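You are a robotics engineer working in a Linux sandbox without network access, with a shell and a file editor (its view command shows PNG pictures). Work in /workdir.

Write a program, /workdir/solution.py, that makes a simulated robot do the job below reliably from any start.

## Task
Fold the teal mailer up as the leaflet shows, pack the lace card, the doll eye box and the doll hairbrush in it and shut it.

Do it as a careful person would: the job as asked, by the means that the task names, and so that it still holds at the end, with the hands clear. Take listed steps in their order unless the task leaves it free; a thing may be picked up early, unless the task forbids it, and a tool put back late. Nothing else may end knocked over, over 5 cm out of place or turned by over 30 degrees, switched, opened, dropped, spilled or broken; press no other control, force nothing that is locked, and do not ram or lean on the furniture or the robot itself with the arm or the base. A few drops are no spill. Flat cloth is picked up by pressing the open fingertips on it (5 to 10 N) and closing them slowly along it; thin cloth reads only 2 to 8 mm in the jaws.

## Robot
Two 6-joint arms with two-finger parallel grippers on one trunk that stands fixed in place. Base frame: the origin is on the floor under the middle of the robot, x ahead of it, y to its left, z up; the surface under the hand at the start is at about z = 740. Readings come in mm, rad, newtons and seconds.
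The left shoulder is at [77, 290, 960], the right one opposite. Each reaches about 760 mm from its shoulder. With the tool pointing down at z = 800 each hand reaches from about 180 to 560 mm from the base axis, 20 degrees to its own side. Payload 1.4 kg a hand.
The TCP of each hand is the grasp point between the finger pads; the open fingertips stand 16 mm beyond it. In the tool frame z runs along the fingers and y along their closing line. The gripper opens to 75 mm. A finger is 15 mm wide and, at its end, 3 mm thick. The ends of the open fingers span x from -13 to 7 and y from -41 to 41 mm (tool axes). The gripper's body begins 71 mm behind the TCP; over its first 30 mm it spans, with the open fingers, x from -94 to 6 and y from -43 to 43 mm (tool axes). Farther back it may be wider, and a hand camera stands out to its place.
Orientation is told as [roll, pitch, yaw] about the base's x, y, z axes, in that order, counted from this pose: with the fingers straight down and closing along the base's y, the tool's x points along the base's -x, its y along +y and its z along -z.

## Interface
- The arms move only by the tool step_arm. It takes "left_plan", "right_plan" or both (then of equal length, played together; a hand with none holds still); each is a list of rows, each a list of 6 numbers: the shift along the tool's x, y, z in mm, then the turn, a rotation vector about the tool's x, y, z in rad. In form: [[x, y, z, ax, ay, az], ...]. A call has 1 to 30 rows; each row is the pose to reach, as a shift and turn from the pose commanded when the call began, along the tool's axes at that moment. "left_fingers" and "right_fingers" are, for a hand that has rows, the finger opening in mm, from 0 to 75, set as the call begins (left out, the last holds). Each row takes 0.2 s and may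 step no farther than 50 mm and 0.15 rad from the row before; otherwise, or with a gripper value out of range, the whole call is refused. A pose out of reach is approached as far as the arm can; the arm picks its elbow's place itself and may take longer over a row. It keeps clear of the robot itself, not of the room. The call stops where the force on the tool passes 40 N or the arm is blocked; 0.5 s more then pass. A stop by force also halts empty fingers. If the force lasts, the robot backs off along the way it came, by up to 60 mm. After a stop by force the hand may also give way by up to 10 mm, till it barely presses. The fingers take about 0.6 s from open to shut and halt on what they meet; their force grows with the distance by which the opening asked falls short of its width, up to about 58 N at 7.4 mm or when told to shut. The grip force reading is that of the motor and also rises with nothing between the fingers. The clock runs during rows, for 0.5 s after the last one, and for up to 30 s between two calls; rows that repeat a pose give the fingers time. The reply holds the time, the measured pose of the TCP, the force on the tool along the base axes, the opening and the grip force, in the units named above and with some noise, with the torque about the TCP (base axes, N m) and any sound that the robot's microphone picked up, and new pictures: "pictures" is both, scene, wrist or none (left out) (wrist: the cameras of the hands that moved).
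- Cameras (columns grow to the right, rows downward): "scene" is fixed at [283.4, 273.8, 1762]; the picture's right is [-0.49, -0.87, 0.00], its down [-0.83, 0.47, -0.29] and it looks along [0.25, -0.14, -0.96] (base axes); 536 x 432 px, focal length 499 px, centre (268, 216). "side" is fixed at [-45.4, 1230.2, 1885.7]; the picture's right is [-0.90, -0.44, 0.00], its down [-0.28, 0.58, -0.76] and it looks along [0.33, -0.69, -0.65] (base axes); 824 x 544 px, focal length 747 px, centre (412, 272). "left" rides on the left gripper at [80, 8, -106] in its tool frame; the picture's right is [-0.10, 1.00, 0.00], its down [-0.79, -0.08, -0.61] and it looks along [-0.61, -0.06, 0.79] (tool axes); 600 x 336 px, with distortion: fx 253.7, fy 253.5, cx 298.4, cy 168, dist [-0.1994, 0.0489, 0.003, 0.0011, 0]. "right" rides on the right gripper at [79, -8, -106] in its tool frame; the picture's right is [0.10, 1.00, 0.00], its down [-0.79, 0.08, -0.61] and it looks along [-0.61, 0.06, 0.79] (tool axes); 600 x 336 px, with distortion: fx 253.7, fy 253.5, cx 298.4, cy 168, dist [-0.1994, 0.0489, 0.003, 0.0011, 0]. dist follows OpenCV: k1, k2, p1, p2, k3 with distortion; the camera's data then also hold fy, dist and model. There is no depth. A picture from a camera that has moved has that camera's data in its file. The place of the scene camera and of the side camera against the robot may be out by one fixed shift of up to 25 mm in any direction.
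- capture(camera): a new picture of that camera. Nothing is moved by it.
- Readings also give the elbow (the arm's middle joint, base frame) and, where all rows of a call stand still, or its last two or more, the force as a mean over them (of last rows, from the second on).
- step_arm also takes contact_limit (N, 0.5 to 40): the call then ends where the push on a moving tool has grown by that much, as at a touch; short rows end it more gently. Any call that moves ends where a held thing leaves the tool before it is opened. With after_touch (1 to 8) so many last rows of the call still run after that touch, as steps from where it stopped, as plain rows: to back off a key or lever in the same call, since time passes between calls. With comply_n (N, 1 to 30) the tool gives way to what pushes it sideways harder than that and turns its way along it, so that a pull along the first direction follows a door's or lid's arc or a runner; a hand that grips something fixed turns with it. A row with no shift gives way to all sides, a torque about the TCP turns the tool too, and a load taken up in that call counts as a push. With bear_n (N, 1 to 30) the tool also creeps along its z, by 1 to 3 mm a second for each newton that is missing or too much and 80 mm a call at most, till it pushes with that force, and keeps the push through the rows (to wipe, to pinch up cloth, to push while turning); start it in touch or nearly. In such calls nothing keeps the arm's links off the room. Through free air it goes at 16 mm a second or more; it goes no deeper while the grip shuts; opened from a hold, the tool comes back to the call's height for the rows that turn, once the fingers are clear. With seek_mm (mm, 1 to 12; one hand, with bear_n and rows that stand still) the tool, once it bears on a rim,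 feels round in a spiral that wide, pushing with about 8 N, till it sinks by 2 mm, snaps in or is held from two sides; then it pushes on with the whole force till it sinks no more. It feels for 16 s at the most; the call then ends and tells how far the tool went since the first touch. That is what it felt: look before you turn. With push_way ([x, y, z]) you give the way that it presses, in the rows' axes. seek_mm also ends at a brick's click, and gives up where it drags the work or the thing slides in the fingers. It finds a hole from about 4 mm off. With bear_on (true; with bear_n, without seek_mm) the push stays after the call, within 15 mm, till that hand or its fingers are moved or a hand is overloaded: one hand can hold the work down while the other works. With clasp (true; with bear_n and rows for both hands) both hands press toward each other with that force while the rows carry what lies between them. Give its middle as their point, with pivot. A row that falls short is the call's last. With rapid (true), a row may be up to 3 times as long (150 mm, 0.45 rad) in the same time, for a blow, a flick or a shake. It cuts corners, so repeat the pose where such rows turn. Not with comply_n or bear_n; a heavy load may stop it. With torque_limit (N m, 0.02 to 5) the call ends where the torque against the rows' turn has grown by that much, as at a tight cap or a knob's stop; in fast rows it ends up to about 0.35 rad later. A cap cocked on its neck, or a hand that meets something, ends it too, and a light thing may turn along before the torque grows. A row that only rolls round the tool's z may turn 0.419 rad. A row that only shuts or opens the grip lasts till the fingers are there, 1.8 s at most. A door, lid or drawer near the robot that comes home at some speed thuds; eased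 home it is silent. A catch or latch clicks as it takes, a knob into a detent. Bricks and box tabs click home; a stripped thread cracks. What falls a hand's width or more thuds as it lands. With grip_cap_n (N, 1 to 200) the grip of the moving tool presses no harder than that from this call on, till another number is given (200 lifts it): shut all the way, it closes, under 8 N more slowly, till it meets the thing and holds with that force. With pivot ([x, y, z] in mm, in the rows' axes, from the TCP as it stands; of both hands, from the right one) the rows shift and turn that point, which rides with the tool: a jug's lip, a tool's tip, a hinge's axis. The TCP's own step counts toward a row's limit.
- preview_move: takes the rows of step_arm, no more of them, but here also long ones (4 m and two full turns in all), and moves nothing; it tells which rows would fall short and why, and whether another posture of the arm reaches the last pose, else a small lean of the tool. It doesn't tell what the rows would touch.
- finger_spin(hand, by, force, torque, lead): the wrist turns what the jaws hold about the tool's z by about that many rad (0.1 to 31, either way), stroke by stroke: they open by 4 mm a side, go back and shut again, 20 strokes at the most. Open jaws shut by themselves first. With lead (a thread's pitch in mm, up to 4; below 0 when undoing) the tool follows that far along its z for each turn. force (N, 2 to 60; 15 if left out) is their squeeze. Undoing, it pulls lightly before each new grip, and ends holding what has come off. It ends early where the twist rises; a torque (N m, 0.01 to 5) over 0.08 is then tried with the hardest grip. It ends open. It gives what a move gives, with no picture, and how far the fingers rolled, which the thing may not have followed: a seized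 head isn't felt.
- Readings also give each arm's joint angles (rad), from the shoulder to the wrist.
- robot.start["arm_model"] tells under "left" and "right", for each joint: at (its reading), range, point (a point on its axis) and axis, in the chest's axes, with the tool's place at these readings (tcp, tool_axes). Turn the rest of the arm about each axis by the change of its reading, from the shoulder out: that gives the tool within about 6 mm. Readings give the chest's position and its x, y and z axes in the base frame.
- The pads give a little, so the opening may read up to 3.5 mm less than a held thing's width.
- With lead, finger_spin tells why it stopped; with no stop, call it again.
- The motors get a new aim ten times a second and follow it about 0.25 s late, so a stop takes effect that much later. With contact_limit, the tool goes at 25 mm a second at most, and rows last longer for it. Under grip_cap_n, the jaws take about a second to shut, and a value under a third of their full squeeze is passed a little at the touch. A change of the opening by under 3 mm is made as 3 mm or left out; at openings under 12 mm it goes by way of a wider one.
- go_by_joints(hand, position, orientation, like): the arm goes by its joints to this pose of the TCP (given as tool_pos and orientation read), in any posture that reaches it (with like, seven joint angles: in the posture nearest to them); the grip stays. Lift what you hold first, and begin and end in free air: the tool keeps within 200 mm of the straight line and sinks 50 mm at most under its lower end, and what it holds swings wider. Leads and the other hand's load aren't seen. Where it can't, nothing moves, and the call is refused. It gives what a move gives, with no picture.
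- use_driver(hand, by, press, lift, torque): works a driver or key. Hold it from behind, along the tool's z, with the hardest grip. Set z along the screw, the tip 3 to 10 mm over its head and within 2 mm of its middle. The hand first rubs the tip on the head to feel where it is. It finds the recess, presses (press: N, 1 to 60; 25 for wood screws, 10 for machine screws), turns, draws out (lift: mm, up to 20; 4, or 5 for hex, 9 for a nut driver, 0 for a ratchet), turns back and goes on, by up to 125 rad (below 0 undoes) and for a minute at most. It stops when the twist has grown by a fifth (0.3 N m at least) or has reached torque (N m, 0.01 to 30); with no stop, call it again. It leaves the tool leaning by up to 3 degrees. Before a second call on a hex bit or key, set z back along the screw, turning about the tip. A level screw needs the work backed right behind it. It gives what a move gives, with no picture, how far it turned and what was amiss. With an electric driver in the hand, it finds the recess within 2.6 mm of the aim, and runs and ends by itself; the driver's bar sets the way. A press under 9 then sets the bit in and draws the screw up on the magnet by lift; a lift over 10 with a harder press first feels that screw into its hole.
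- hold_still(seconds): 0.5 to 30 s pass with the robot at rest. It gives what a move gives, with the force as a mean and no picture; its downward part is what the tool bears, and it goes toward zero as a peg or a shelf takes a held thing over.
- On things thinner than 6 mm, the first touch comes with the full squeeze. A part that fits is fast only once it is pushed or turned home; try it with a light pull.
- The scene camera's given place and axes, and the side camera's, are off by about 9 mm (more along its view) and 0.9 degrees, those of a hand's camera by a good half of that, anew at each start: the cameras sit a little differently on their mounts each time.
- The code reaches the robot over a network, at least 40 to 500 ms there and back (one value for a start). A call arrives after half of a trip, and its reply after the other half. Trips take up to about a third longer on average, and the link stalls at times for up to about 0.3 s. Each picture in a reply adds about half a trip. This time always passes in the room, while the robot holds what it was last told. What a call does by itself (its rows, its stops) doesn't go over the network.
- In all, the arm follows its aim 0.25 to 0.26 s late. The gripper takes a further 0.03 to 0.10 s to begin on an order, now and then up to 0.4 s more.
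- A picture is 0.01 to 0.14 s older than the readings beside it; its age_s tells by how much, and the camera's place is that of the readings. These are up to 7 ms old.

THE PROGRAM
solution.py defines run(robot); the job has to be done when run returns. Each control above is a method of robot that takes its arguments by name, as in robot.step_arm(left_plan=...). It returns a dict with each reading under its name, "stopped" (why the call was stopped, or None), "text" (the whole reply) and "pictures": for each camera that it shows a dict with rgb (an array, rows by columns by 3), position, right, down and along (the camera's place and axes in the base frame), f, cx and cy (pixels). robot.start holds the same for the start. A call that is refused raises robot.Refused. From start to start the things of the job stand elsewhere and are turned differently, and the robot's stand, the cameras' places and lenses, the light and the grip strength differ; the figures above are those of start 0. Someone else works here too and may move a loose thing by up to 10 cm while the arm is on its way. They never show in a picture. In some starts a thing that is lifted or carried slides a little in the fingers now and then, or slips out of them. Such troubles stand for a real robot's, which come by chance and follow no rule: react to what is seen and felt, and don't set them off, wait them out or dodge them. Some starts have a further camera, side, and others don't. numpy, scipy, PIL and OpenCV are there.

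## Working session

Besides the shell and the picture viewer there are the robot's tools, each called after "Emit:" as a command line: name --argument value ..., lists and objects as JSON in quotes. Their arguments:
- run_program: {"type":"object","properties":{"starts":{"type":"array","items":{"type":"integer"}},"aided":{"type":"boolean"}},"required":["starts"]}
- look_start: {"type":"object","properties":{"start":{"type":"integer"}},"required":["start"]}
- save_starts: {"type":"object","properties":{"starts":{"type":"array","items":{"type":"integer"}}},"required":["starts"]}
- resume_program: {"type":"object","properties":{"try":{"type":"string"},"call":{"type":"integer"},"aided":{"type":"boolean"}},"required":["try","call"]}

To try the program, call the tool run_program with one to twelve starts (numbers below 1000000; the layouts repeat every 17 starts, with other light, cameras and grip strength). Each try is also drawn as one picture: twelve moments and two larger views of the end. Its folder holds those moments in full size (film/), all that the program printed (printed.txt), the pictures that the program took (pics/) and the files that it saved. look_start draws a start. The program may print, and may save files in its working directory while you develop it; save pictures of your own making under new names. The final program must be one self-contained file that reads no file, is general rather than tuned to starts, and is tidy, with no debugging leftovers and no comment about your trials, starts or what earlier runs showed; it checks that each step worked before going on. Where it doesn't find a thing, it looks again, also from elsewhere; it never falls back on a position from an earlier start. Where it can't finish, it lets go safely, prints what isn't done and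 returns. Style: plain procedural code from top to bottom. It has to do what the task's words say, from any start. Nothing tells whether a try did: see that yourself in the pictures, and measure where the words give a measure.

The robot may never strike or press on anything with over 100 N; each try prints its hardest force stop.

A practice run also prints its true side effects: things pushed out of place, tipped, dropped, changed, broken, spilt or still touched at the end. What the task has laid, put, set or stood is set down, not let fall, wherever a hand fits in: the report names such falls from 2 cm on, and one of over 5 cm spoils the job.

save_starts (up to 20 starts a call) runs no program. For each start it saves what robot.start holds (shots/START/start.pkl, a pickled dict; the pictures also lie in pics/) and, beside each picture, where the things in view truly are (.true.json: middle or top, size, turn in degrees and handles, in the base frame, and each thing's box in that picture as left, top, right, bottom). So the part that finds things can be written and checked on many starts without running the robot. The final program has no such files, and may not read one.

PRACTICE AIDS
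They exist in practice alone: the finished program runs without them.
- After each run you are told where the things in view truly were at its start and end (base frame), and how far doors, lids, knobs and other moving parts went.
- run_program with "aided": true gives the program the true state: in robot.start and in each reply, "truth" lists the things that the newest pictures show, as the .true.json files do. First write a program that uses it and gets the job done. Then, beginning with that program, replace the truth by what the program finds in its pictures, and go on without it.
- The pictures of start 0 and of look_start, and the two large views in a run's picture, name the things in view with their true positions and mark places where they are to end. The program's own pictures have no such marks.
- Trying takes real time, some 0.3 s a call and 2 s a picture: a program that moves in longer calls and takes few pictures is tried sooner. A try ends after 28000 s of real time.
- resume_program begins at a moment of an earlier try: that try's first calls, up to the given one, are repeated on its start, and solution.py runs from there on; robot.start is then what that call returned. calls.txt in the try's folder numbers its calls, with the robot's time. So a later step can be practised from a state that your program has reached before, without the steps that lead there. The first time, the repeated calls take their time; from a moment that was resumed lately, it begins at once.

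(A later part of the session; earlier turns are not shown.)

```bash
cd /workdir && wc -l src/*.py dev/*.py && cat src/a_math.py src/b_arm.py
```

```text
   86 src/a_math.py
  235 src/b_arm.py
   89 src/c_mailer.py
  219 src/d_vision.py
   33 src/d_vision2.py
   56 src/e_start.py
  148 src/f_hand.py
   96 src/g_fold.py
   64 src/h_walls.py
   37 dev/bot.py
   20 dev/e1.py
    9 dev/e2.py
   12 dev/e3.py
   17 dev/e4.py
   25 dev/e5.py
   13 dev/e6.py
   22 dev/e7.py
   21 dev/e8.py
    6 dev/e9.py
   67 dev/fit0.py
   30 dev/fit1.py
   64 dev/fit2.py
   54 dev/harness.py
   43 dev/kin.py
    8 dev/lg.py
   43 dev/off.py
   15 dev/show.py
   23 dev/util.py
 1555 total
"""Folds a roll-end mailer with two arms, packs three things in it and shuts it.

Lengths are in mm and poses are 4 x 4 matrices in the world frame, in which the table top is z = TABLE.
"""
from types import SimpleNamespace

import cv2
import numpy as np
from scipy.ndimage import map_coordinates
from scipy.sparse.csgraph import dijkstra
from scipy.spatial.distance import cdist
from scipy.spatial.transform import Rotation

TABLE = 740.0
HANDS = ("left", "right")
S = SimpleNamespace()


class Trouble(Exception):
    """A step has failed for good."""


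# ---------------------------------------------------------------- geometry

DOWN = np.diag([-1.0, 1.0, -1.0])
UP = np.array([0.0, 0.0, 1.0])


def vec(*x):
    return np.array(x[0] if len(x) == 1 else x, float)


def unit(v):
    v = np.asarray(v, float)
    return v / (np.linalg.norm(v, axis=-1, keepdims=True) + 1e-12)


def turn(rotvec):
    return cv2.Rodrigues(np.asarray(rotvec, float))[0]


def rotvec_of(R):
    return Rotation.from_matrix(R).as_rotvec()


def frame(R, p):
    M = np.eye(4)
    M[:3, :3], M[:3, 3] = R, p
    return M


def inverse(M):
    return frame(M[:3, :3].T, -M[:3, :3].T @ M[:3, 3])


def apply(M, X):
    return np.asarray(X, float) @ M[:3, :3].T + M[:3, 3]


def nudge(x):
    """The pose of a shift x[:3] and a turn x[3:6]."""
    return frame(turn(x[3:6]), x[:3])


def twist_of(M):
    return np.r_[M[:3, 3], rotvec_of(M[:3, :3])]


def on_table(x, y, yaw, z=TABLE):
    return frame(turn([0, 0, yaw]), [x, y, z])


def squared_up(R):
    u, _, v = np.linalg.svd(R)
    return u @ v


def wrap(angle, period=2 * np.pi):
    return (angle + period / 2) % period - period / 2


def jacobian(f, x, steps):
    r = f(x)
    return r, np.stack([(f(x + np.eye(len(x))[i] * s) - r) / s for i, s in enumerate(steps)], 1)


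# ---------------------------------------------------------------- the arms' model

JOINTS = [0, 1, 3, 4, 5, 6]
CHEST = vec(0, 0, 960)
TIP = vec(-0.7, 0, 16)
STIFFNESS = vec(80, 80, 80, 10, 10, 10)
FRICTION = vec(4, 14.5, 11, 9, 7, 8) / 1000
# What is estimated for an arm, as (expected, spread): joint offsets, flex under weight (rad per N m),
# backlash, the place of its base and the place of its camera on the mount.
ARM_GUESS = np.r_[np.zeros(6), vec(0, 0.75, 2.5, 9, 9, 0) / 1000, vec(3, 1.2, 1, 0.8, 1.6, 0.7) / 1000, np.zeros(12)]
ARM_SPREAD = np.r_[vec(10, 15, 15, 20, 25, 45) / 1000, vec(0.01, 0.5, 1, 3, 5, 0.01) / 1000, np.full(6, 0.001),
                   [1, 1, 1, 0.002, 0.002, 0.002], [4, 4, 8, 0.007, 0.007, 0.007]]


def read_pose(reply, hand):
    return frame(Rotation.from_euler("xyz", reply[hand + "_orientation"]).as_matrix() @ DOWN, reply[hand + "_tool_pos"])


def camera_pose(picture):
    return frame(squared_up(vec([picture["right"], picture["down"], picture["along"]]).T), picture["position"])


def make_arm(start, hand):
    model = start["arm_model"][hand]
    arm = SimpleNamespace(
        at=vec(model["at"])[JOINTS], limits=vec(model["range"])[JOINTS], axes=unit(vec(model["axis"])[JOINTS]),
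        points=vec(model["point"])[JOINTS] + CHEST, home=frame(squared_up(vec(model["tool_axes"]).T), model["tcp"] + CHEST),
        mount=inverse(read_pose(start, hand)) @ camera_pose(start["pictures"][hand]),
        errors=ARM_GUESS.copy(), commanded=read_pose(start, hand), opening=start[hand + "_grip_width"])
    arm.q, arm.aim, arm.way, arm.push = arm.at.copy(), arm.at.copy(), np.zeros(6), np.zeros(3)
    arm.extra = np.zeros(3)
    return arm


def forward(arm, q):
    """The TCP's pose as the motors read it, with each joint's axis and a point on it."""
    M, axes, points = np.eye(4), np.zeros((6, 3)), np.zeros((6, 3))
    for i in range(6):
        axes[i], points[i] = M[:3, :3] @ arm.axes[i], M[:3, :3] @ arm.points[i] + M[:3, 3]
        R = turn(arm.axes[i] * (q[i] - arm.at[i]))
        M = M @ frame(R, arm.points[i] - R @ arm.points[i])
    return M @ arm.home, axes, points


def solve_joints(arm, goal, q):
    """Joint angles near q for a pose as the motors read it, and how far they miss it."""
    weights, q = vec(1, 1, 1, 200, 200, 200), np.array(q)
    for _ in range(60):
        M, axes, points = forward(arm, q)
        miss = np.r_[goal[:3, 3] - M[:3, 3], rotvec_of(goal[:3, :3] @ M[:3, :3].T)] * weights
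        if np.linalg.norm(miss) < 0.02:
            break
        Jm = np.vstack([np.cross(axes, M[:3, 3] - points).T, axes.T]) * weights[:, None]
        step = np.linalg.solve(Jm.T @ Jm + 20 * np.eye(6), Jm.T @ miss)
        q = np.clip(q + step * min(1, 0.4 / (abs(step).max() + 1e-12)), *arm.limits.T)
    return q, np.linalg.norm(miss)


def weight_torques(arm, q):
    M, axes, points = forward(arm, q)
    links = [(1.47, 2, points[1:3].mean(0)), (0.98, 3, points[2:4].mean(0)), (0.47, 4, points[3:5].mean(0)),
             (0.4, 5, points[5]), (0.7, 6, apply(M, [-44, 0, -90]))]
    lever = np.stack([axes[:, 1], -axes[:, 0], np.zeros(6)], 1)
    torques = np.zeros(6)
    for mass, n, middle in links:
        torques[:n] += 9.81e-3 * mass * ((middle - points[:n]) * lever[:n]).sum(1)
    return torques


def base_pose(arm, errors, stand):
    foot = frame(np.eye(3), arm.points[0])
    chest = frame(np.eye(3), CHEST)
    return chest @ nudge(stand) @ inverse(chest) @ foot @ nudge(errors[18:24]) @ inverse(foot)


def link_angles(errors, q, way, torques):
    return q + errors[:6] + errors[6:12] * torques - errors[12:18] * way


def true_pose(hand):
    """Where the TCP really is, by the last readings."""
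    arm = S.arms[hand]
    q = link_angles(arm.errors, arm.q, arm.way, weight_torques(arm, arm.q))
    return base_pose(arm, arm.errors, S.stand) @ forward(arm, q)[0]


def true_mount(arm):
    return arm.mount @ nudge(arm.errors[24:30])


def motor_angles(hand, goal, near):
    """The motor angles, backlash aside, that bring the TCP to a true pose, and how far they miss it."""
    arm = S.arms[hand]
    q, miss = solve_joints(arm, inverse(base_pose(arm, arm.errors, S.stand)) @ goal, near + arm.errors[:6])
    q = q - arm.errors[:6] - arm.errors[6:12] * weight_torques(arm, q)
    return q, miss + 200 * np.abs(q - np.clip(q, *arm.limits.T)).sum()


# ---------------------------------------------------------------- moving

def call(name, **arguments):
    """Runs a control of the robot and keeps its readings."""
    reply = getattr(S.robot, name)(**arguments)
    if "left_tool_pos" in reply:
        S.reply = reply
        for hand, arm in S.arms.items():
            arm.q = solve_joints(arm, read_pose(reply, hand), vec(reply[hand + "_joint angles"])[JOINTS])[0]
            arm.way = np.clip((arm.aim - arm.q) / (0.5 * FRICTION), -1, 1)
    return reply


def between(A, B, step, angle=0.1):
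    """Even poses from A (left out) to B."""
    w, d = rotvec_of(B[:3, :3] @ A[:3, :3].T), B[:3, 3] - A[:3, 3]
    n = int(max(1, np.ceil(np.linalg.norm(d) / step), np.ceil(np.linalg.norm(w) / angle)))
    return [frame(turn(w * i / n) @ A[:3, :3], A[:3, 3] + d * i / n) for i in range(1, n + 1)]


def send(aims, fingers=None, **options):
    """Plays lists of motor aims, one list a hand, in as many calls as they need."""
    count = max(len(a) for a in aims.values())
    poses = {hand: [] for hand in aims}
    for i in range(count):
        legs = {hand: (poses[hand][-1] if poses[hand] else S.arms[hand].commanded,
                       forward(S.arms[hand], a[min(i, len(a) - 1)])[0]) for hand, a in aims.items()}
        n = max(len(between(A, B, 48, 0.145)) for A, B in legs.values())
        for hand, (A, B) in legs.items():
            w, d = rotvec_of(B[:3, :3] @ A[:3, :3].T), B[:3, 3] - A[:3, 3]
            poses[hand] += [frame(turn(w * k / n) @ A[:3, :3], A[:3, 3] + d * k / n) for k in range(1, n + 1)]
    for first in range(0, len(next(iter(poses.values()))), 30):
        arguments = dict(options)
        for hand in aims:
            arm, part = S.arms[hand], poses[hand][first:first + 30]
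            arguments[hand + "_plan"] = [twist_of(inverse(arm.commanded) @ P).tolist() for P in part]
            arm.commanded, arm.aim = part[-1], solve_joints(arm, part[-1], aims[hand][-1])[0]
            if fingers and fingers.get(hand) is not None:
                arguments[hand + "_fingers"] = arm.opening = float(fingers[hand])
        reply = call("step_arm", **arguments)
        if reply["stopped"]:
            for hand in aims:
                S.arms[hand].commanded, S.arms[hand].aim = read_pose(reply, hand), S.arms[hand].q.copy()
            break
        for hand in aims:
            if f"{hand} hand out of reach" in reply["text"]:
                jump(hand, true_pose(hand))
                raise Trouble(f"the {hand} arm was held back")
    return reply


def aims_along(hand, path, pushes):
    """Motor aims that lead the TCP through true poses in spite of friction and backlash, exerting these forces."""
    arm = S.arms[hand]
    lash = arm.errors[12:18]
    before, way, aims = arm.q - lash * arm.way, arm.way.copy(), []
    for pose, force in zip(path, pushes):
        q, miss = motor_angles(hand, pose, before)
        if miss > 3:
            raise Trouble(f"the {hand} hand cannot reach {pose[:3, 3].round()}")
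        way = np.clip(way + (q - before) / 0.0012, -1, 1)
        M, axes, points = forward(arm, q)
        torques = np.cross(axes, apply(M, TIP) - points) @ force / 1000
        aims.append(np.clip(q + way * (FRICTION + lash) + torques / STIFFNESS, *arm.limits.T))
        before = q
    arm.goal, arm.push = path[-1], pushes[-1]
    return aims


def rows_to(hand, poses, step, push):
    """Poses and forces, row by row, of straight lines through poses; push (N) is one force for all or one for each."""
    arm, path, pushes = S.arms[hand], [], []
    last, last_force = arm.goal, arm.push
    for pose, force in zip(poses, np.broadcast_to(np.zeros(3) if push is None else push, (len(poses), 3))):
        leg = between(last, pose, step, min(0.13, 0.03 + step / 200))
        leg += [pose] * (int(np.linalg.norm(force - last_force) / 2) - len(leg))
        path += leg
        pushes += list(np.linspace(last_force, force, len(leg) + 1)[1:])
        last, last_force = pose, force
    return path, pushes


def follow(hand, poses, step=20, fingers=None, push=None, rest=1):
    """Moves in straight lines through true poses, step mm to a row."""
    path, pushes = rows_to(hand, poses, step, push)
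    return send({hand: aims_along(hand, path + path[-1:] * rest, pushes + pushes[-1:] * rest)}, {hand: fingers})


def settle(hand, within=0.8):
    """Works off what is left between the hand and its goal in free air."""
    arm = S.arms[hand]
    for _ in range(4):
        if np.linalg.norm(true_pose(hand)[:3, 3] - arm.goal[:3, 3]) < within:
            break
        short = motor_angles(hand, arm.goal, arm.q)[0] - (arm.q - arm.errors[12:18] * arm.way)
        pushing = np.sign(short) * (arm.aim - arm.q) > 0.5 * FRICTION
        aim = np.where(pushing, arm.aim + short, arm.q + short + 0.85 * np.sign(short) * FRICTION)
        send({hand: [np.where(abs(short) > 0.001, aim, arm.aim)] * 2})


def jump(hand, pose):
    """Goes to a true pose by the joints, which also makes the commanded pose known."""
    arm = S.arms[hand]
    q = motor_angles(hand, pose, arm.q)[0]
    arm.commanded, arm.aim, arm.goal = forward(arm, q)[0], q, pose
    angles = Rotation.from_matrix(arm.commanded[:3, :3] @ DOWN).as_euler("xyz")
    return call("go_by_joints", hand=hand, position=arm.commanded[:3, 3].tolist(), orientation=angles.tolist(),
                like=np.insert(q, 2, 0).tolist())




def felt(hand):
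    """The force (N) that the fingertips exert, from how far the joints trail their aims."""
    arm = S.arms[hand]
    M, axes, points = forward(arm, arm.q)
    levers = np.cross(axes, apply(M, TIP) - points) / 1000 / (STIFFNESS * FRICTION)[:, None]
    return np.linalg.lstsq(levers, (arm.aim - arm.q) / FRICTION, rcond=None)[0]


def fingertip(hand):
    return apply(true_pose(hand), TIP)


def guide(hand, poses, axes, pushes, most, step=8):
    """Leads the fingertips through poses against a load, pushing harder where they trail.

    The pushes expected and the most that is added to them (N) are given along each pose's own axes.
    """
    arm, count = S.arms[hand], len(poses)
    for pose, R, push in zip(poses, np.broadcast_to(axes, (count, 3, 3)), np.broadcast_to(pushes, (count, 3))):
        follow(hand, [pose], step=step, push=R @ (push + arm.extra), rest=0)
        M, joints, points = forward(arm, arm.q)
        levers = np.cross(joints, apply(M, TIP) - points)
        give = levers.T @ (levers / STIFFNESS[:, None]) / 1000
        more = 0.7 * np.linalg.solve(give + 1.5 * np.eye(3), apply(pose, TIP) - fingertip(hand))
        arm.extra = np.clip(arm.extra + R.T @ more, -vec(most), most)
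```

```bash
cd /workdir && cat src/c_mailer.py src/f_hand.py src/g_fold.py src/h_walls.py
```

```text
# ---------------------------------------------------------------- the mailer's model
# The mailer's frame lies on the table under the middle of its floor: u runs to the lid, v to the left.

CARD = 2.8
HALF_DEPTH, HALF_WIDTH, WALL = 61.5, 98.0, 73.0
SIDES = {"left": 1, "right": -1}


def make_panels():
    """Each panel as it lies in the flat blank: its parent, a point on its crease, its way from there, its outline."""
    def both(half):
        return half + [(u, -v) for u, v in half[::-1]]

    ear = [(62.8, 94.5), (131.7, 94.5), (129.5, 127), (115.8, 151.5), (68, 151.5), (63.5, 149)]
    rows = [("floor", None, (0, 0), (1, 0), both([(-61.5, 98), (61.5, 98)])),
            ("front", "floor", (-61.5, 0), (-1, 0), both([(-61.5, 94.5), (-133.8, 94.5), (-133.8, 11), (-127, 8), (-123, 2)])),
            ("back", "floor", (61.5, 0), (1, 0), both([(61.5, 94.5), (134.5, 94.5)])),
            ("lid", "back", (134.5, 0), (1, 0), both([(134.5, 87), (253, 87)])),
            ("tuck", "lid", (253, 0), (1, 0), both([(253, 81.8), (300.4, 81.6), (312.5, 76.1), (318.8, 64.2)]))]
    sided = [("front ear", "front", 94.5, [(-u, v) for u, v in ear]), ("back ear", "back", 94.5, ear),
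             ("wing", "lid", 87, [(135.5, 87), (246, 87), (223.7, 149.9), (186.8, 149.9), (169.8, 138.1), (153.1, 123.1), (142, 107.4)]),
             ("outer", "floor", 98, [(-62.3, 98), (62.3, 98), (62.3, 171), (-62.3, 171)]),
             ("top", "{} outer", 171, [(-58.5, 171), (58.5, 171), (58.2, 178), (-58.2, 178)]),
             ("inner", "{} top", 178, [(-58.2, 178), (58.2, 178), (55.2, 248.2), (-55.2, 248.2)])]
    for side, s in SIDES.items():
        rows += [(f"{side} {name}", parent.format(side), (0, s * crease), (0, s), [(u, s * v) for u, v in outline])
                 for name, parent, crease, outline in sided]
    panels = {}
    for name, parent, crease, way, outline in rows:
        outline = vec(outline)
        if cv2.contourArea(outline.astype(np.float32), True) < 0:
            outline = outline[::-1]
        panels[name] = SimpleNamespace(parent=parent, crease=vec(*crease, CARD / 2), axis=np.cross([*way, 0], UP), outline=outline)
    return panels


PANELS = make_panels()
FOLDS = list(PANELS)[1:]


def make_mailer(x, y, yaw):
    return SimpleNamespace(place=vec(x, y, yaw), angles=dict.fromkeys(FOLDS, 0.0))


def panel_poses(mailer):
    """For each panel, the pose that takes its points in the flat blank to the world. Angles are in degrees."""
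    poses = {"floor": on_table(*mailer.place)}
    for name in FOLDS:
        panel = PANELS[name]
        R = turn(panel.axis * np.radians(mailer.angles[name]))
        poses[name] = poses[panel.parent] @ frame(R, panel.crease - R @ panel.crease)
    return poses


def inside(outline, points):
    a, b = outline, np.roll(outline, -1, 0)
    x, y = points[:, :1], points[:, 1:2]
    crossing = (a[:, 1] > y) != (b[:, 1] > y)
    return (crossing & (x < a[:, 0] + (y - a[:, 1]) * (b[:, 0] - a[:, 0]) / (b[:, 1] - a[:, 1] + 1e-12))).sum(1) % 2 == 1


def make_rims():
    """Points along the panels' outlines: (panel's number, place, outward normal)."""
    rows = []
    for number, panel in enumerate(PANELS.values()):
        for a, b in zip(panel.outline, np.roll(panel.outline, -1, 0)):
            length, (du, dv) = np.linalg.norm(b - a), unit(b - a)
            if length > 10:
                rows += [(number, *(a + (b - a) * t / length), 0, dv, -du, 0) for t in np.linspace(3, length - 3, int(length / 5))]
    rows = vec(rows)
    return rows[:, 0].astype(int), rows[:, 1:4], rows[:, 4:7]


RIM_PANEL, RIM_POINT, RIM_NORMAL = make_rims()


def ray_hits(poses, eye, points):
    """For rays from the eye through the points: the share of the way at which each meets each panel (else inf)."""
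    shares = np.full((len(points), len(PANELS)), np.inf)
    for number, (name, panel) in enumerate(PANELS.items()):
        back = inverse(poses[name])
        e, p = apply(back, eye), apply(back, points)
        face = CARD if e[2] > CARD / 2 else 0.0
        share = (e[2] - face) / (e[2] - p[:, 2] + 1e-12)
        hit = (share > 0) & inside(panel.outline, e + share[:, None] * (p - e))
        shares[hit, number] = share[hit]
    return shares


# ---------------------------------------------------------------- keeping clear

def make_hand_balls():
    """Balls that fill the hand (tool frame): middle, radius and the sign with which each follows the opening."""
    balls = []
    for z, back, thick in ((14, -7.5, 3.3), (6, -10, 4), (-4, -17, 5), (-15, -27, 7), (-28, -39, 11), (-44, -55, 19), (-62, -90, 20)):
        for x in np.linspace(back + thick / 2, 8 - thick / 2, 2 + int((8 - back) / max(thick, 9))):
            balls += [(x, s * thick / 2, z, thick / 2, s) for s in (-1, 1)]
    balls += [(x, y, -86, 16, 0) for x in np.linspace(-80, -8, 4) for y in np.linspace(-31, 31, 4)]
    balls += [(-44, 0, z, 32, 0) for z in (-115, -140, -166)] + [(-82, 0, -112, 16, 0)]
    balls += [(x, 0, z, 8, 0) for x, z in ((0, -120), (20, -119), (40, -118), (60, -117))] + [(88, 0, -113, 22, 0)]
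    return vec(balls)


HAND_BALLS = make_hand_balls()
FINGERTIP = HAND_BALLS[:, 2] > -10
PLATFORM = (vec(-300, -430, 815), vec(150, 430, 892))


def make_panel_sides():
    """For each panel, the lines (normal, distance) around it."""
    sides = np.zeros((len(PANELS), 8, 3))
    for number, panel in enumerate(PANELS.values()):
        hull = cv2.convexHull(panel.outline.astype(np.float32))[:, 0].astype(float)
        normals = unit(np.roll(hull, -1, 0) - hull)[:, ::-1] * (1, -1)
        sides[number] = np.c_[normals, (normals * hull).sum(1)][np.arange(8) % len(hull)]
    return sides


PANEL_SIDES = make_panel_sides()


def arm_balls(hand, q, opening):
    """The middles and radii of balls that fill a hand and its arm at these motor angles."""
    arm = S.arms[hand]
    M, axes, points = forward(arm, link_angles(arm.errors, q, 0, weight_torques(arm, q)))
    middles = apply(M, HAND_BALLS[:, :3] + np.outer(HAND_BALLS[:, 4], (0, opening / 2, 0)))
    along = unit(points[3] - points[2])
    over = np.cross(along, axes[2])
    bend = points[2] + 60 * (0.97 * over + 0.24 * along) * np.sign(np.dot(over, points[2] - points[1]) + 1e-9)
    links = [(points[4] + 25 * axes[4], 38), (points[3], 38), ((points[3] + points[4]) / 2, 36), (points[2], 50)]
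    links += [(bend + t * (points[3] - bend), 36) for t in np.linspace(0, 0.8, 5)]
    links += [(points[1] + t * (points[2] - points[1]), 45) for t in (0.3, 0.55, 0.8)]
    middles = np.vstack([middles, [p for p, _ in links]])
    return apply(base_pose(arm, arm.errors, S.stand), middles), np.r_[HAND_BALLS[:, 3], [r for _, r in links]]


def panel_gaps(poses, middles, radii):
    """The gap between each panel and each ball."""
    local = np.einsum("pji,pnj->pni", poses[:, :3, :3], middles - poses[:, None, :3, 3])
    beside = (np.einsum("pki,pni->pnk", PANEL_SIDES[..., :2], local[..., :2]) - PANEL_SIDES[:, None, :, 2]).max(2)
    return np.hypot(np.maximum(beside, 0), np.maximum(abs(local[..., 2] - CARD / 2) - CARD / 2, 0)) - radii


def box_gaps(box, middles, radii):
    return np.linalg.norm(middles - np.clip(middles, *box), axis=1) - radii


def other(hand):
    return HANDS[1 - HANDS.index(hand)]


def surroundings(hand):
    """A function that tells how much room a hand and its arm have at given motor angles and opening."""
    poses, mate = vec(list(panel_poses(S.mailer).values())), S.arms[other(hand)]
    mate_middles, mate_radii = arm_balls(other(hand), mate.q, mate.opening)

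    def room(q, opening):
        middles, radii = arm_balls(hand, q, opening)
        gaps = [(middles[:, 2] - TABLE - radii).min(), panel_gaps(poses, middles, radii).min(),
                (cdist(middles, mate_middles) - radii[:, None] - mate_radii).min() - 10,
                box_gaps(PLATFORM, middles[:-3], radii[:-3]).min() - 15]
        return min(gaps + [box_gaps(box, middles, radii).min() for box in S.obstacles])
    return room


def joint_line(a, b):
    count = int(np.ceil(max(abs(b - a) / vec(0.07, 0.07, 0.08, 0.12, 0.12, 0.14)))) + 1
    return list(np.linspace(a, b, count + 1)[1:])


def posture(hand, pose):
    """The motor angles for a true pose, or None where it is out of reach."""
    arm = S.arms[hand]
    heading = arm.axes[0, 2] * np.arctan2(*(apply(pose, [-44, 0, -166]) - arm.points[0])[1::-1])
    for seed in (arm.q, *[vec(heading, 0.5, 1.6, 0.6, 1.57, roll) for roll in (0, 1.5, -1.5)]):
        q, miss = motor_angles(hand, pose, seed)
        if miss < 1:
            return q
    return None


def travel(hand, pose, fingers=None):
    """Takes a hand through free air to a true pose, by a detour where the direct way is too tight."""
    arm, room, random = S.arms[hand], surroundings(hand), np.random.default_rng(0)
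    opening, end = arm.opening if fingers is None else fingers, posture(hand, pose)
    if end is None:
        raise Trouble(f"the {hand} hand cannot reach {pose[:3, 3].round()}")
    widest, ends = max(opening, arm.opening), [(arm.q, true_pose(hand)), (end, pose)]
    slack = [(q, room(q, widest)) for q, _ in ends]

    def is_clear(a, b):
        return all(room(q, widest) > min([22] + [gap - 2 + 25 * abs(q - e).max() for e, gap in slack]) for q in joint_line(a, b))

    def stop_near(q, at):
        shift = random.normal(0, 40, 3) + (UP - at[:3, 2]) * random.uniform(0, 120)
        return motor_angles(hand, frame(at[:3, :3], at[:3, 3] + shift), q)[0]

    stops, links = [arm.q, end], np.zeros((2, 2))
    links[0, 1] = is_clear(arm.q, end) * (1e-3 + np.linalg.norm(end - arm.q))
    for attempt in range(150):
        lengths, previous = dijkstra(links, directed=False, indices=0, return_predecessors=True)
        if np.isfinite(lengths[1]):
            break
        stop = stop_near(*ends[attempt % 2])
        if attempt % 5 == 4:
            stop = stop + (motor_angles(hand, PARKED[hand], arm.q)[0] - stop) * random.uniform(0.3, 1, 6)
        if room(stop, widest) > 22:
            links = np.pad(links, (0, 1))
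            for i in np.argsort([np.linalg.norm(s - stop) for s in stops])[:6].tolist() + [0, 1]:
                links[i, -1] = links[i, -1] or is_clear(stops[i], stop) * np.linalg.norm(stops[i] - stop)
            stops.append(stop)
    else:
        raise Trouble(f"the {hand} hand finds no free way to {pose[:3, 3].round()}")
    aims, at = [], 1
    while at:
        aims, at = joint_line(stops[previous[at]], stops[at]) + aims, previous[at]
    way = np.sign(end - ([arm.q] + aims)[-2])
    arm.goal, arm.push, arm.extra = pose, np.zeros(3), np.zeros(3)
    return send({hand: aims + [end + way * (FRICTION + arm.errors[12:18])] * 2}, {hand: fingers})


# ---------------------------------------------------------------- placing the fingertips

def attitude(pointing, camera_side):
    """The tool's axes for fingers that point one way, with the hand's camera (tool x) toward another."""
    z = unit(pointing)
    x = unit(camera_side - z * np.dot(camera_side, z))
    return vec([x, np.cross(z, x), z]).T


def leaning(way, degrees):
    """Pointing down, and by so many degrees along a level way."""
    return unit(way) * np.sin(np.radians(degrees)) - UP * np.cos(np.radians(degrees))


def tip_at(R, point, tip=TIP):
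    return frame(R, vec(point) - R @ tip)
# ---------------------------------------------------------------- working on the mailer

def spot(u, v, z):
    """A point given in the mailer's frame."""
    return apply(on_table(*S.mailer.place), [u, v, z])


def way(u, v, z=0.0):
    """A direction given in the mailer's frame."""
    return on_table(*S.mailer.place)[:3, :3] @ vec(u, v, z)


def bearing(degrees):
    """A level direction, counted from the mailer's u toward its v."""
    return way(np.cos(np.radians(degrees)), np.sin(np.radians(degrees)))


def aimed(heading, lean, camera):
    """The tool's axes for fingers that lean toward one bearing with the camera toward another."""
    return attitude(leaning(bearing(heading), lean), bearing(camera))


def resting(R, point, opening=0.0):
    """The pose in which the middle of the fingertips is over a point and their lowest corner as high as it."""
    corners = vec([(x, y, 0) for x in (-6.8, 6.7) for y in (-opening / 2 - 3.3, opening / 2 + 3.3)]) @ R.T
    return tip_at(R, point - UP * corners[:, 2].min())


def raised(pose, shift):
    return frame(pose[:3, :3], pose[:3, 3] + shift)


def on_panel(name, angles, point):
    """Where a point of the flat blank gets to with some folds at other angles."""
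    return apply(panel_poses(SimpleNamespace(place=S.mailer.place, angles={**S.mailer.angles, **angles}))[name], point)


def press_down(hand, R, point, opening=0.0, force=12.0):
    """Sets the fingertips on a point and leaves them pressing there."""
    pose = resting(R, point, opening)
    travel(hand, raised(pose, 28 * UP), opening)
    follow(hand, [raised(pose, 6 * UP)], step=8)
    follow(hand, [pose, pose], step=2, push=[0 * UP, -force * UP])


def lift_off(hand, height=28):
    follow(hand, [S.arms[hand].goal, raised(S.arms[hand].goal, height * UP)], step=12)


def drag(hand, point, R, goal, force=6.0):
    """Slides the blank to a place, under the open fingertips of one hand."""
    press_down(hand, R, point, opening=75, force=force)
    start, pose = S.mailer.place, S.arms[hand].goal
    count = int(max(np.hypot(*(goal - start)[:2]) / 8, abs(goal[2] - start[2]) / 0.03)) + 2
    moves = [on_table(*place) @ inverse(on_table(*start)) for place in np.linspace(start, goal, count)[1:]]
    along = unit(apply(moves[-1], point) - point)
    follow(hand, [pose] + [move @ pose for move in moves], step=12, push=force * (0.6 * along - UP), rest=2)
    S.mailer.place = vec(goal)
    follow(hand, [S.arms[hand].goal], push=-force * UP)
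    lift_off(hand)


def panel_at(name, angle):
    """A panel's pose with its own fold at another angle."""
    return panel_poses(SimpleNamespace(place=S.mailer.place, angles={**S.mailer.angles, name: angle}))[name]


def sweep(hand, name, point, attitudes, angles, pushes, most):
    """Leads the fingertips round a crease with a point of its panel; forces are along the flat blank's axes."""
    poses = [panel_at(name, angle) for angle in angles]
    guide(hand, [tip_at(attitudes(angle), apply(M, point)) for angle, M in zip(angles, poses)], [M[:3, :3] for M in poses], pushes, most)
    S.mailer.angles[name] = angles[-1]


def rub_up(hand, name, point, R, end):
    """Raises a flap by friction: shut fingers, set down beside a point of its edge, bear on it and carry it round its crease."""
    panel, start = PANELS[name], S.mailer.angles[name]
    outward = np.cross(UP, panel.axis)
    angles = np.linspace(start, end, 2 + int((end - start) / 7))
    poses = [panel_at(name, angle) for angle in angles]
    edge, out = apply(poses[0], (*point, 0)), way(*outward)

    def at(place):
        return resting(R, place + 3.3 * out - (edge[2] - TABLE) * UP)

    travel(hand, at(edge + 11 * out + 28 * UP), 0)
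    follow(hand, [at(edge + 10 * out + 7 * UP)], step=10)
    firm = np.interp(angles, (0, 60, 90), (8, 8, 8) if start < 4 else (5.5, 2, 1))
    follow(hand, [at(edge + 7 * out), at(edge), at(edge)], step=2, push=[-UP, -1.5 * UP, -firm[0] * out - 1.5 * UP])
    guide(hand, [at(apply(M, (*point, 0))) for M in poses[1:]], [M[:3, :3] for M in poses[1:]],
          [1.5 * UP - f * outward for f in firm[1:]], abs(panel.axis) + 2.5 * UP)
    S.mailer.angles[name] = end


def let_go(hand, shift):
    follow(hand, [raised(true_pose(hand), 0 * UP), raised(S.arms[hand].goal, shift)], step=10)
# ---------------------------------------------------------------- the front and back walls

def lift_back_wall():
    R = aimed(-75, 60, 180)
    travel("left", tip_at(R, spot(178, 165, 30)), 0)
    follow("left", [tip_at(R, spot(178, 160, 6))], step=8)
    follow("left", [tip_at(R, spot(180, 125, 5)), tip_at(R, spot(182, 98, 5))], step=6, push=way(0, -1))
    angles = (2, 4, 7, 10, 14, 18, 23, 28, 34, 40, 47, 54, 61, 68, 75, 82, 89, 96, 103)
    sweep("left", "back", (182, 96, 5), lambda a: R, angles, [(0, -1, np.interp(a, (0, 20, 100), (1.5, 2.5, 1.5))) for a in angles], (2, 2, 4))
    follow("left", [tip_at(R, apply(panel_at("back", a), (182, 98, 5))) for a in range(96, 30, -8)], step=12)
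    S.mailer.angles["back"] = 45


def bend_back_wall():
    def attitude_at(angle):
        return aimed(-72, np.interp(angle, (30, 45, 90, 110, 130, 150), (68, 72, 76, 76, 68, 56)), 180)

    def pose_at(angle, point):
        return tip_at(attitude_at(angle), apply(panel_at("back", angle), point))

    point = (146, 72, -6)
    follow("left", [pose_at(30, (165, 95, -5)), pose_at(32, point)], step=8)
    angles = range(40, 113, 8)
    sweep("left", "back", point, attitude_at, angles, [(0, 0, min((a - 40) / 20, 1.6)) for a in angles], (1, 2, 4))
    sweep("left", "back", point, attitude_at, [114], (-2.5, 0, 1.8), (0.5, 1, 4)); rep('left',120)
    held = S.arms["right"].goal
    follow("right", [held, raised(held, way(0, -25, 8)), raised(held, way(10, -260, 25))], step=25)
    for A,P in (([122, 129, 135], [(-2.5, 0, 2), (-2.5, 0, 2.5), (-2.5, 0, 3)]),([140,144],[(-3, 0, 5), (-4, 0, 7)]),([148],[(-5,0,9)]),([150],[(-6,0,11)])):
        sweep("left", "back", point, attitude_at, A, P, (0.5, 1, 2)); rep('left',A[-1],('side','scene'))
    S.arms["left"].extra = np.zeros(3)
    sweep("left", "back", point, attitude_at, [138, 128, 116, 104, 92], [(-2.5, 0, 3), (-2, 0, 1.3), (-1.5, 0, 1), (-1, 0, 0.5), (0, 0, 0)], (0.5, 0.5, 0.5))
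    follow("left", [pose_at(65, point), raised(pose_at(65, point), way(10, 100, 0))], step=15)
    S.mailer.angles["back"] = 80


def fold_front_wall():
    def attitude_at(angle):
        return aimed(-90, np.interp(angle, (90, 125), (0, 25)), 90)

    R = attitude_at(0)
    press_down("right", aimed(120, 52, 195), spot(4, 45, CARD), force=13)
    rub_up("left", "front", (-133.8, 48), R, 38); rep('left','rubbed')
    let_go("left", way(-24, 0, 8)); sync('one',('scene','left'))
    rub_up("left", "front", (-133.8, 48), R, 88); rep('left','rubbed')
    S.arms["left"].extra = np.zeros(3)
    point = (-119, 48, -4)
    for A,P in (([95,105,115,125],[(0,0,2.5)]*4),([132,138],[(0,0,3.5),(0,0,5)]),([143],[(0,0,8)]),([148],[(0,0,11)]),([150],[(0,0,14)])):
        sweep("left", "front", point, attitude_at, A, P, (1, 1, 2)); rep('left',A[-1],('side','scene'))
    follow("left", [tip_at(attitude_at(a), apply(panel_at("front", a), point)) for a in range(135, 64, -10)], step=10)
    follow("left", [tip_at(R, spot(-100, 48, 95))], step=15)
    S.mailer.angles["front"] = 80
    lift_off("right")


def fold_back_wall():
    press_down("right", aimed(35, 35, 215), spot(198, -60, CARD), force=12)
    for end in (38, 62):
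        rub_up("left", "left wing", (198, 149.9), aimed(0, 18, 180), end); rep('left','rubbed',('left',))
        let_go("left", way(0, 24 if end < 40 else 45, 8)); sync('wing',('scene','left'))
    lift_off("right")
    press_down("right", aimed(45, 25, 270), spot(-22, 60, CARD), force=13)
    lift_back_wall(); sync('lifted',('scene','side','left'))
    checkpoint('b45')
    bend_back_wall()
```

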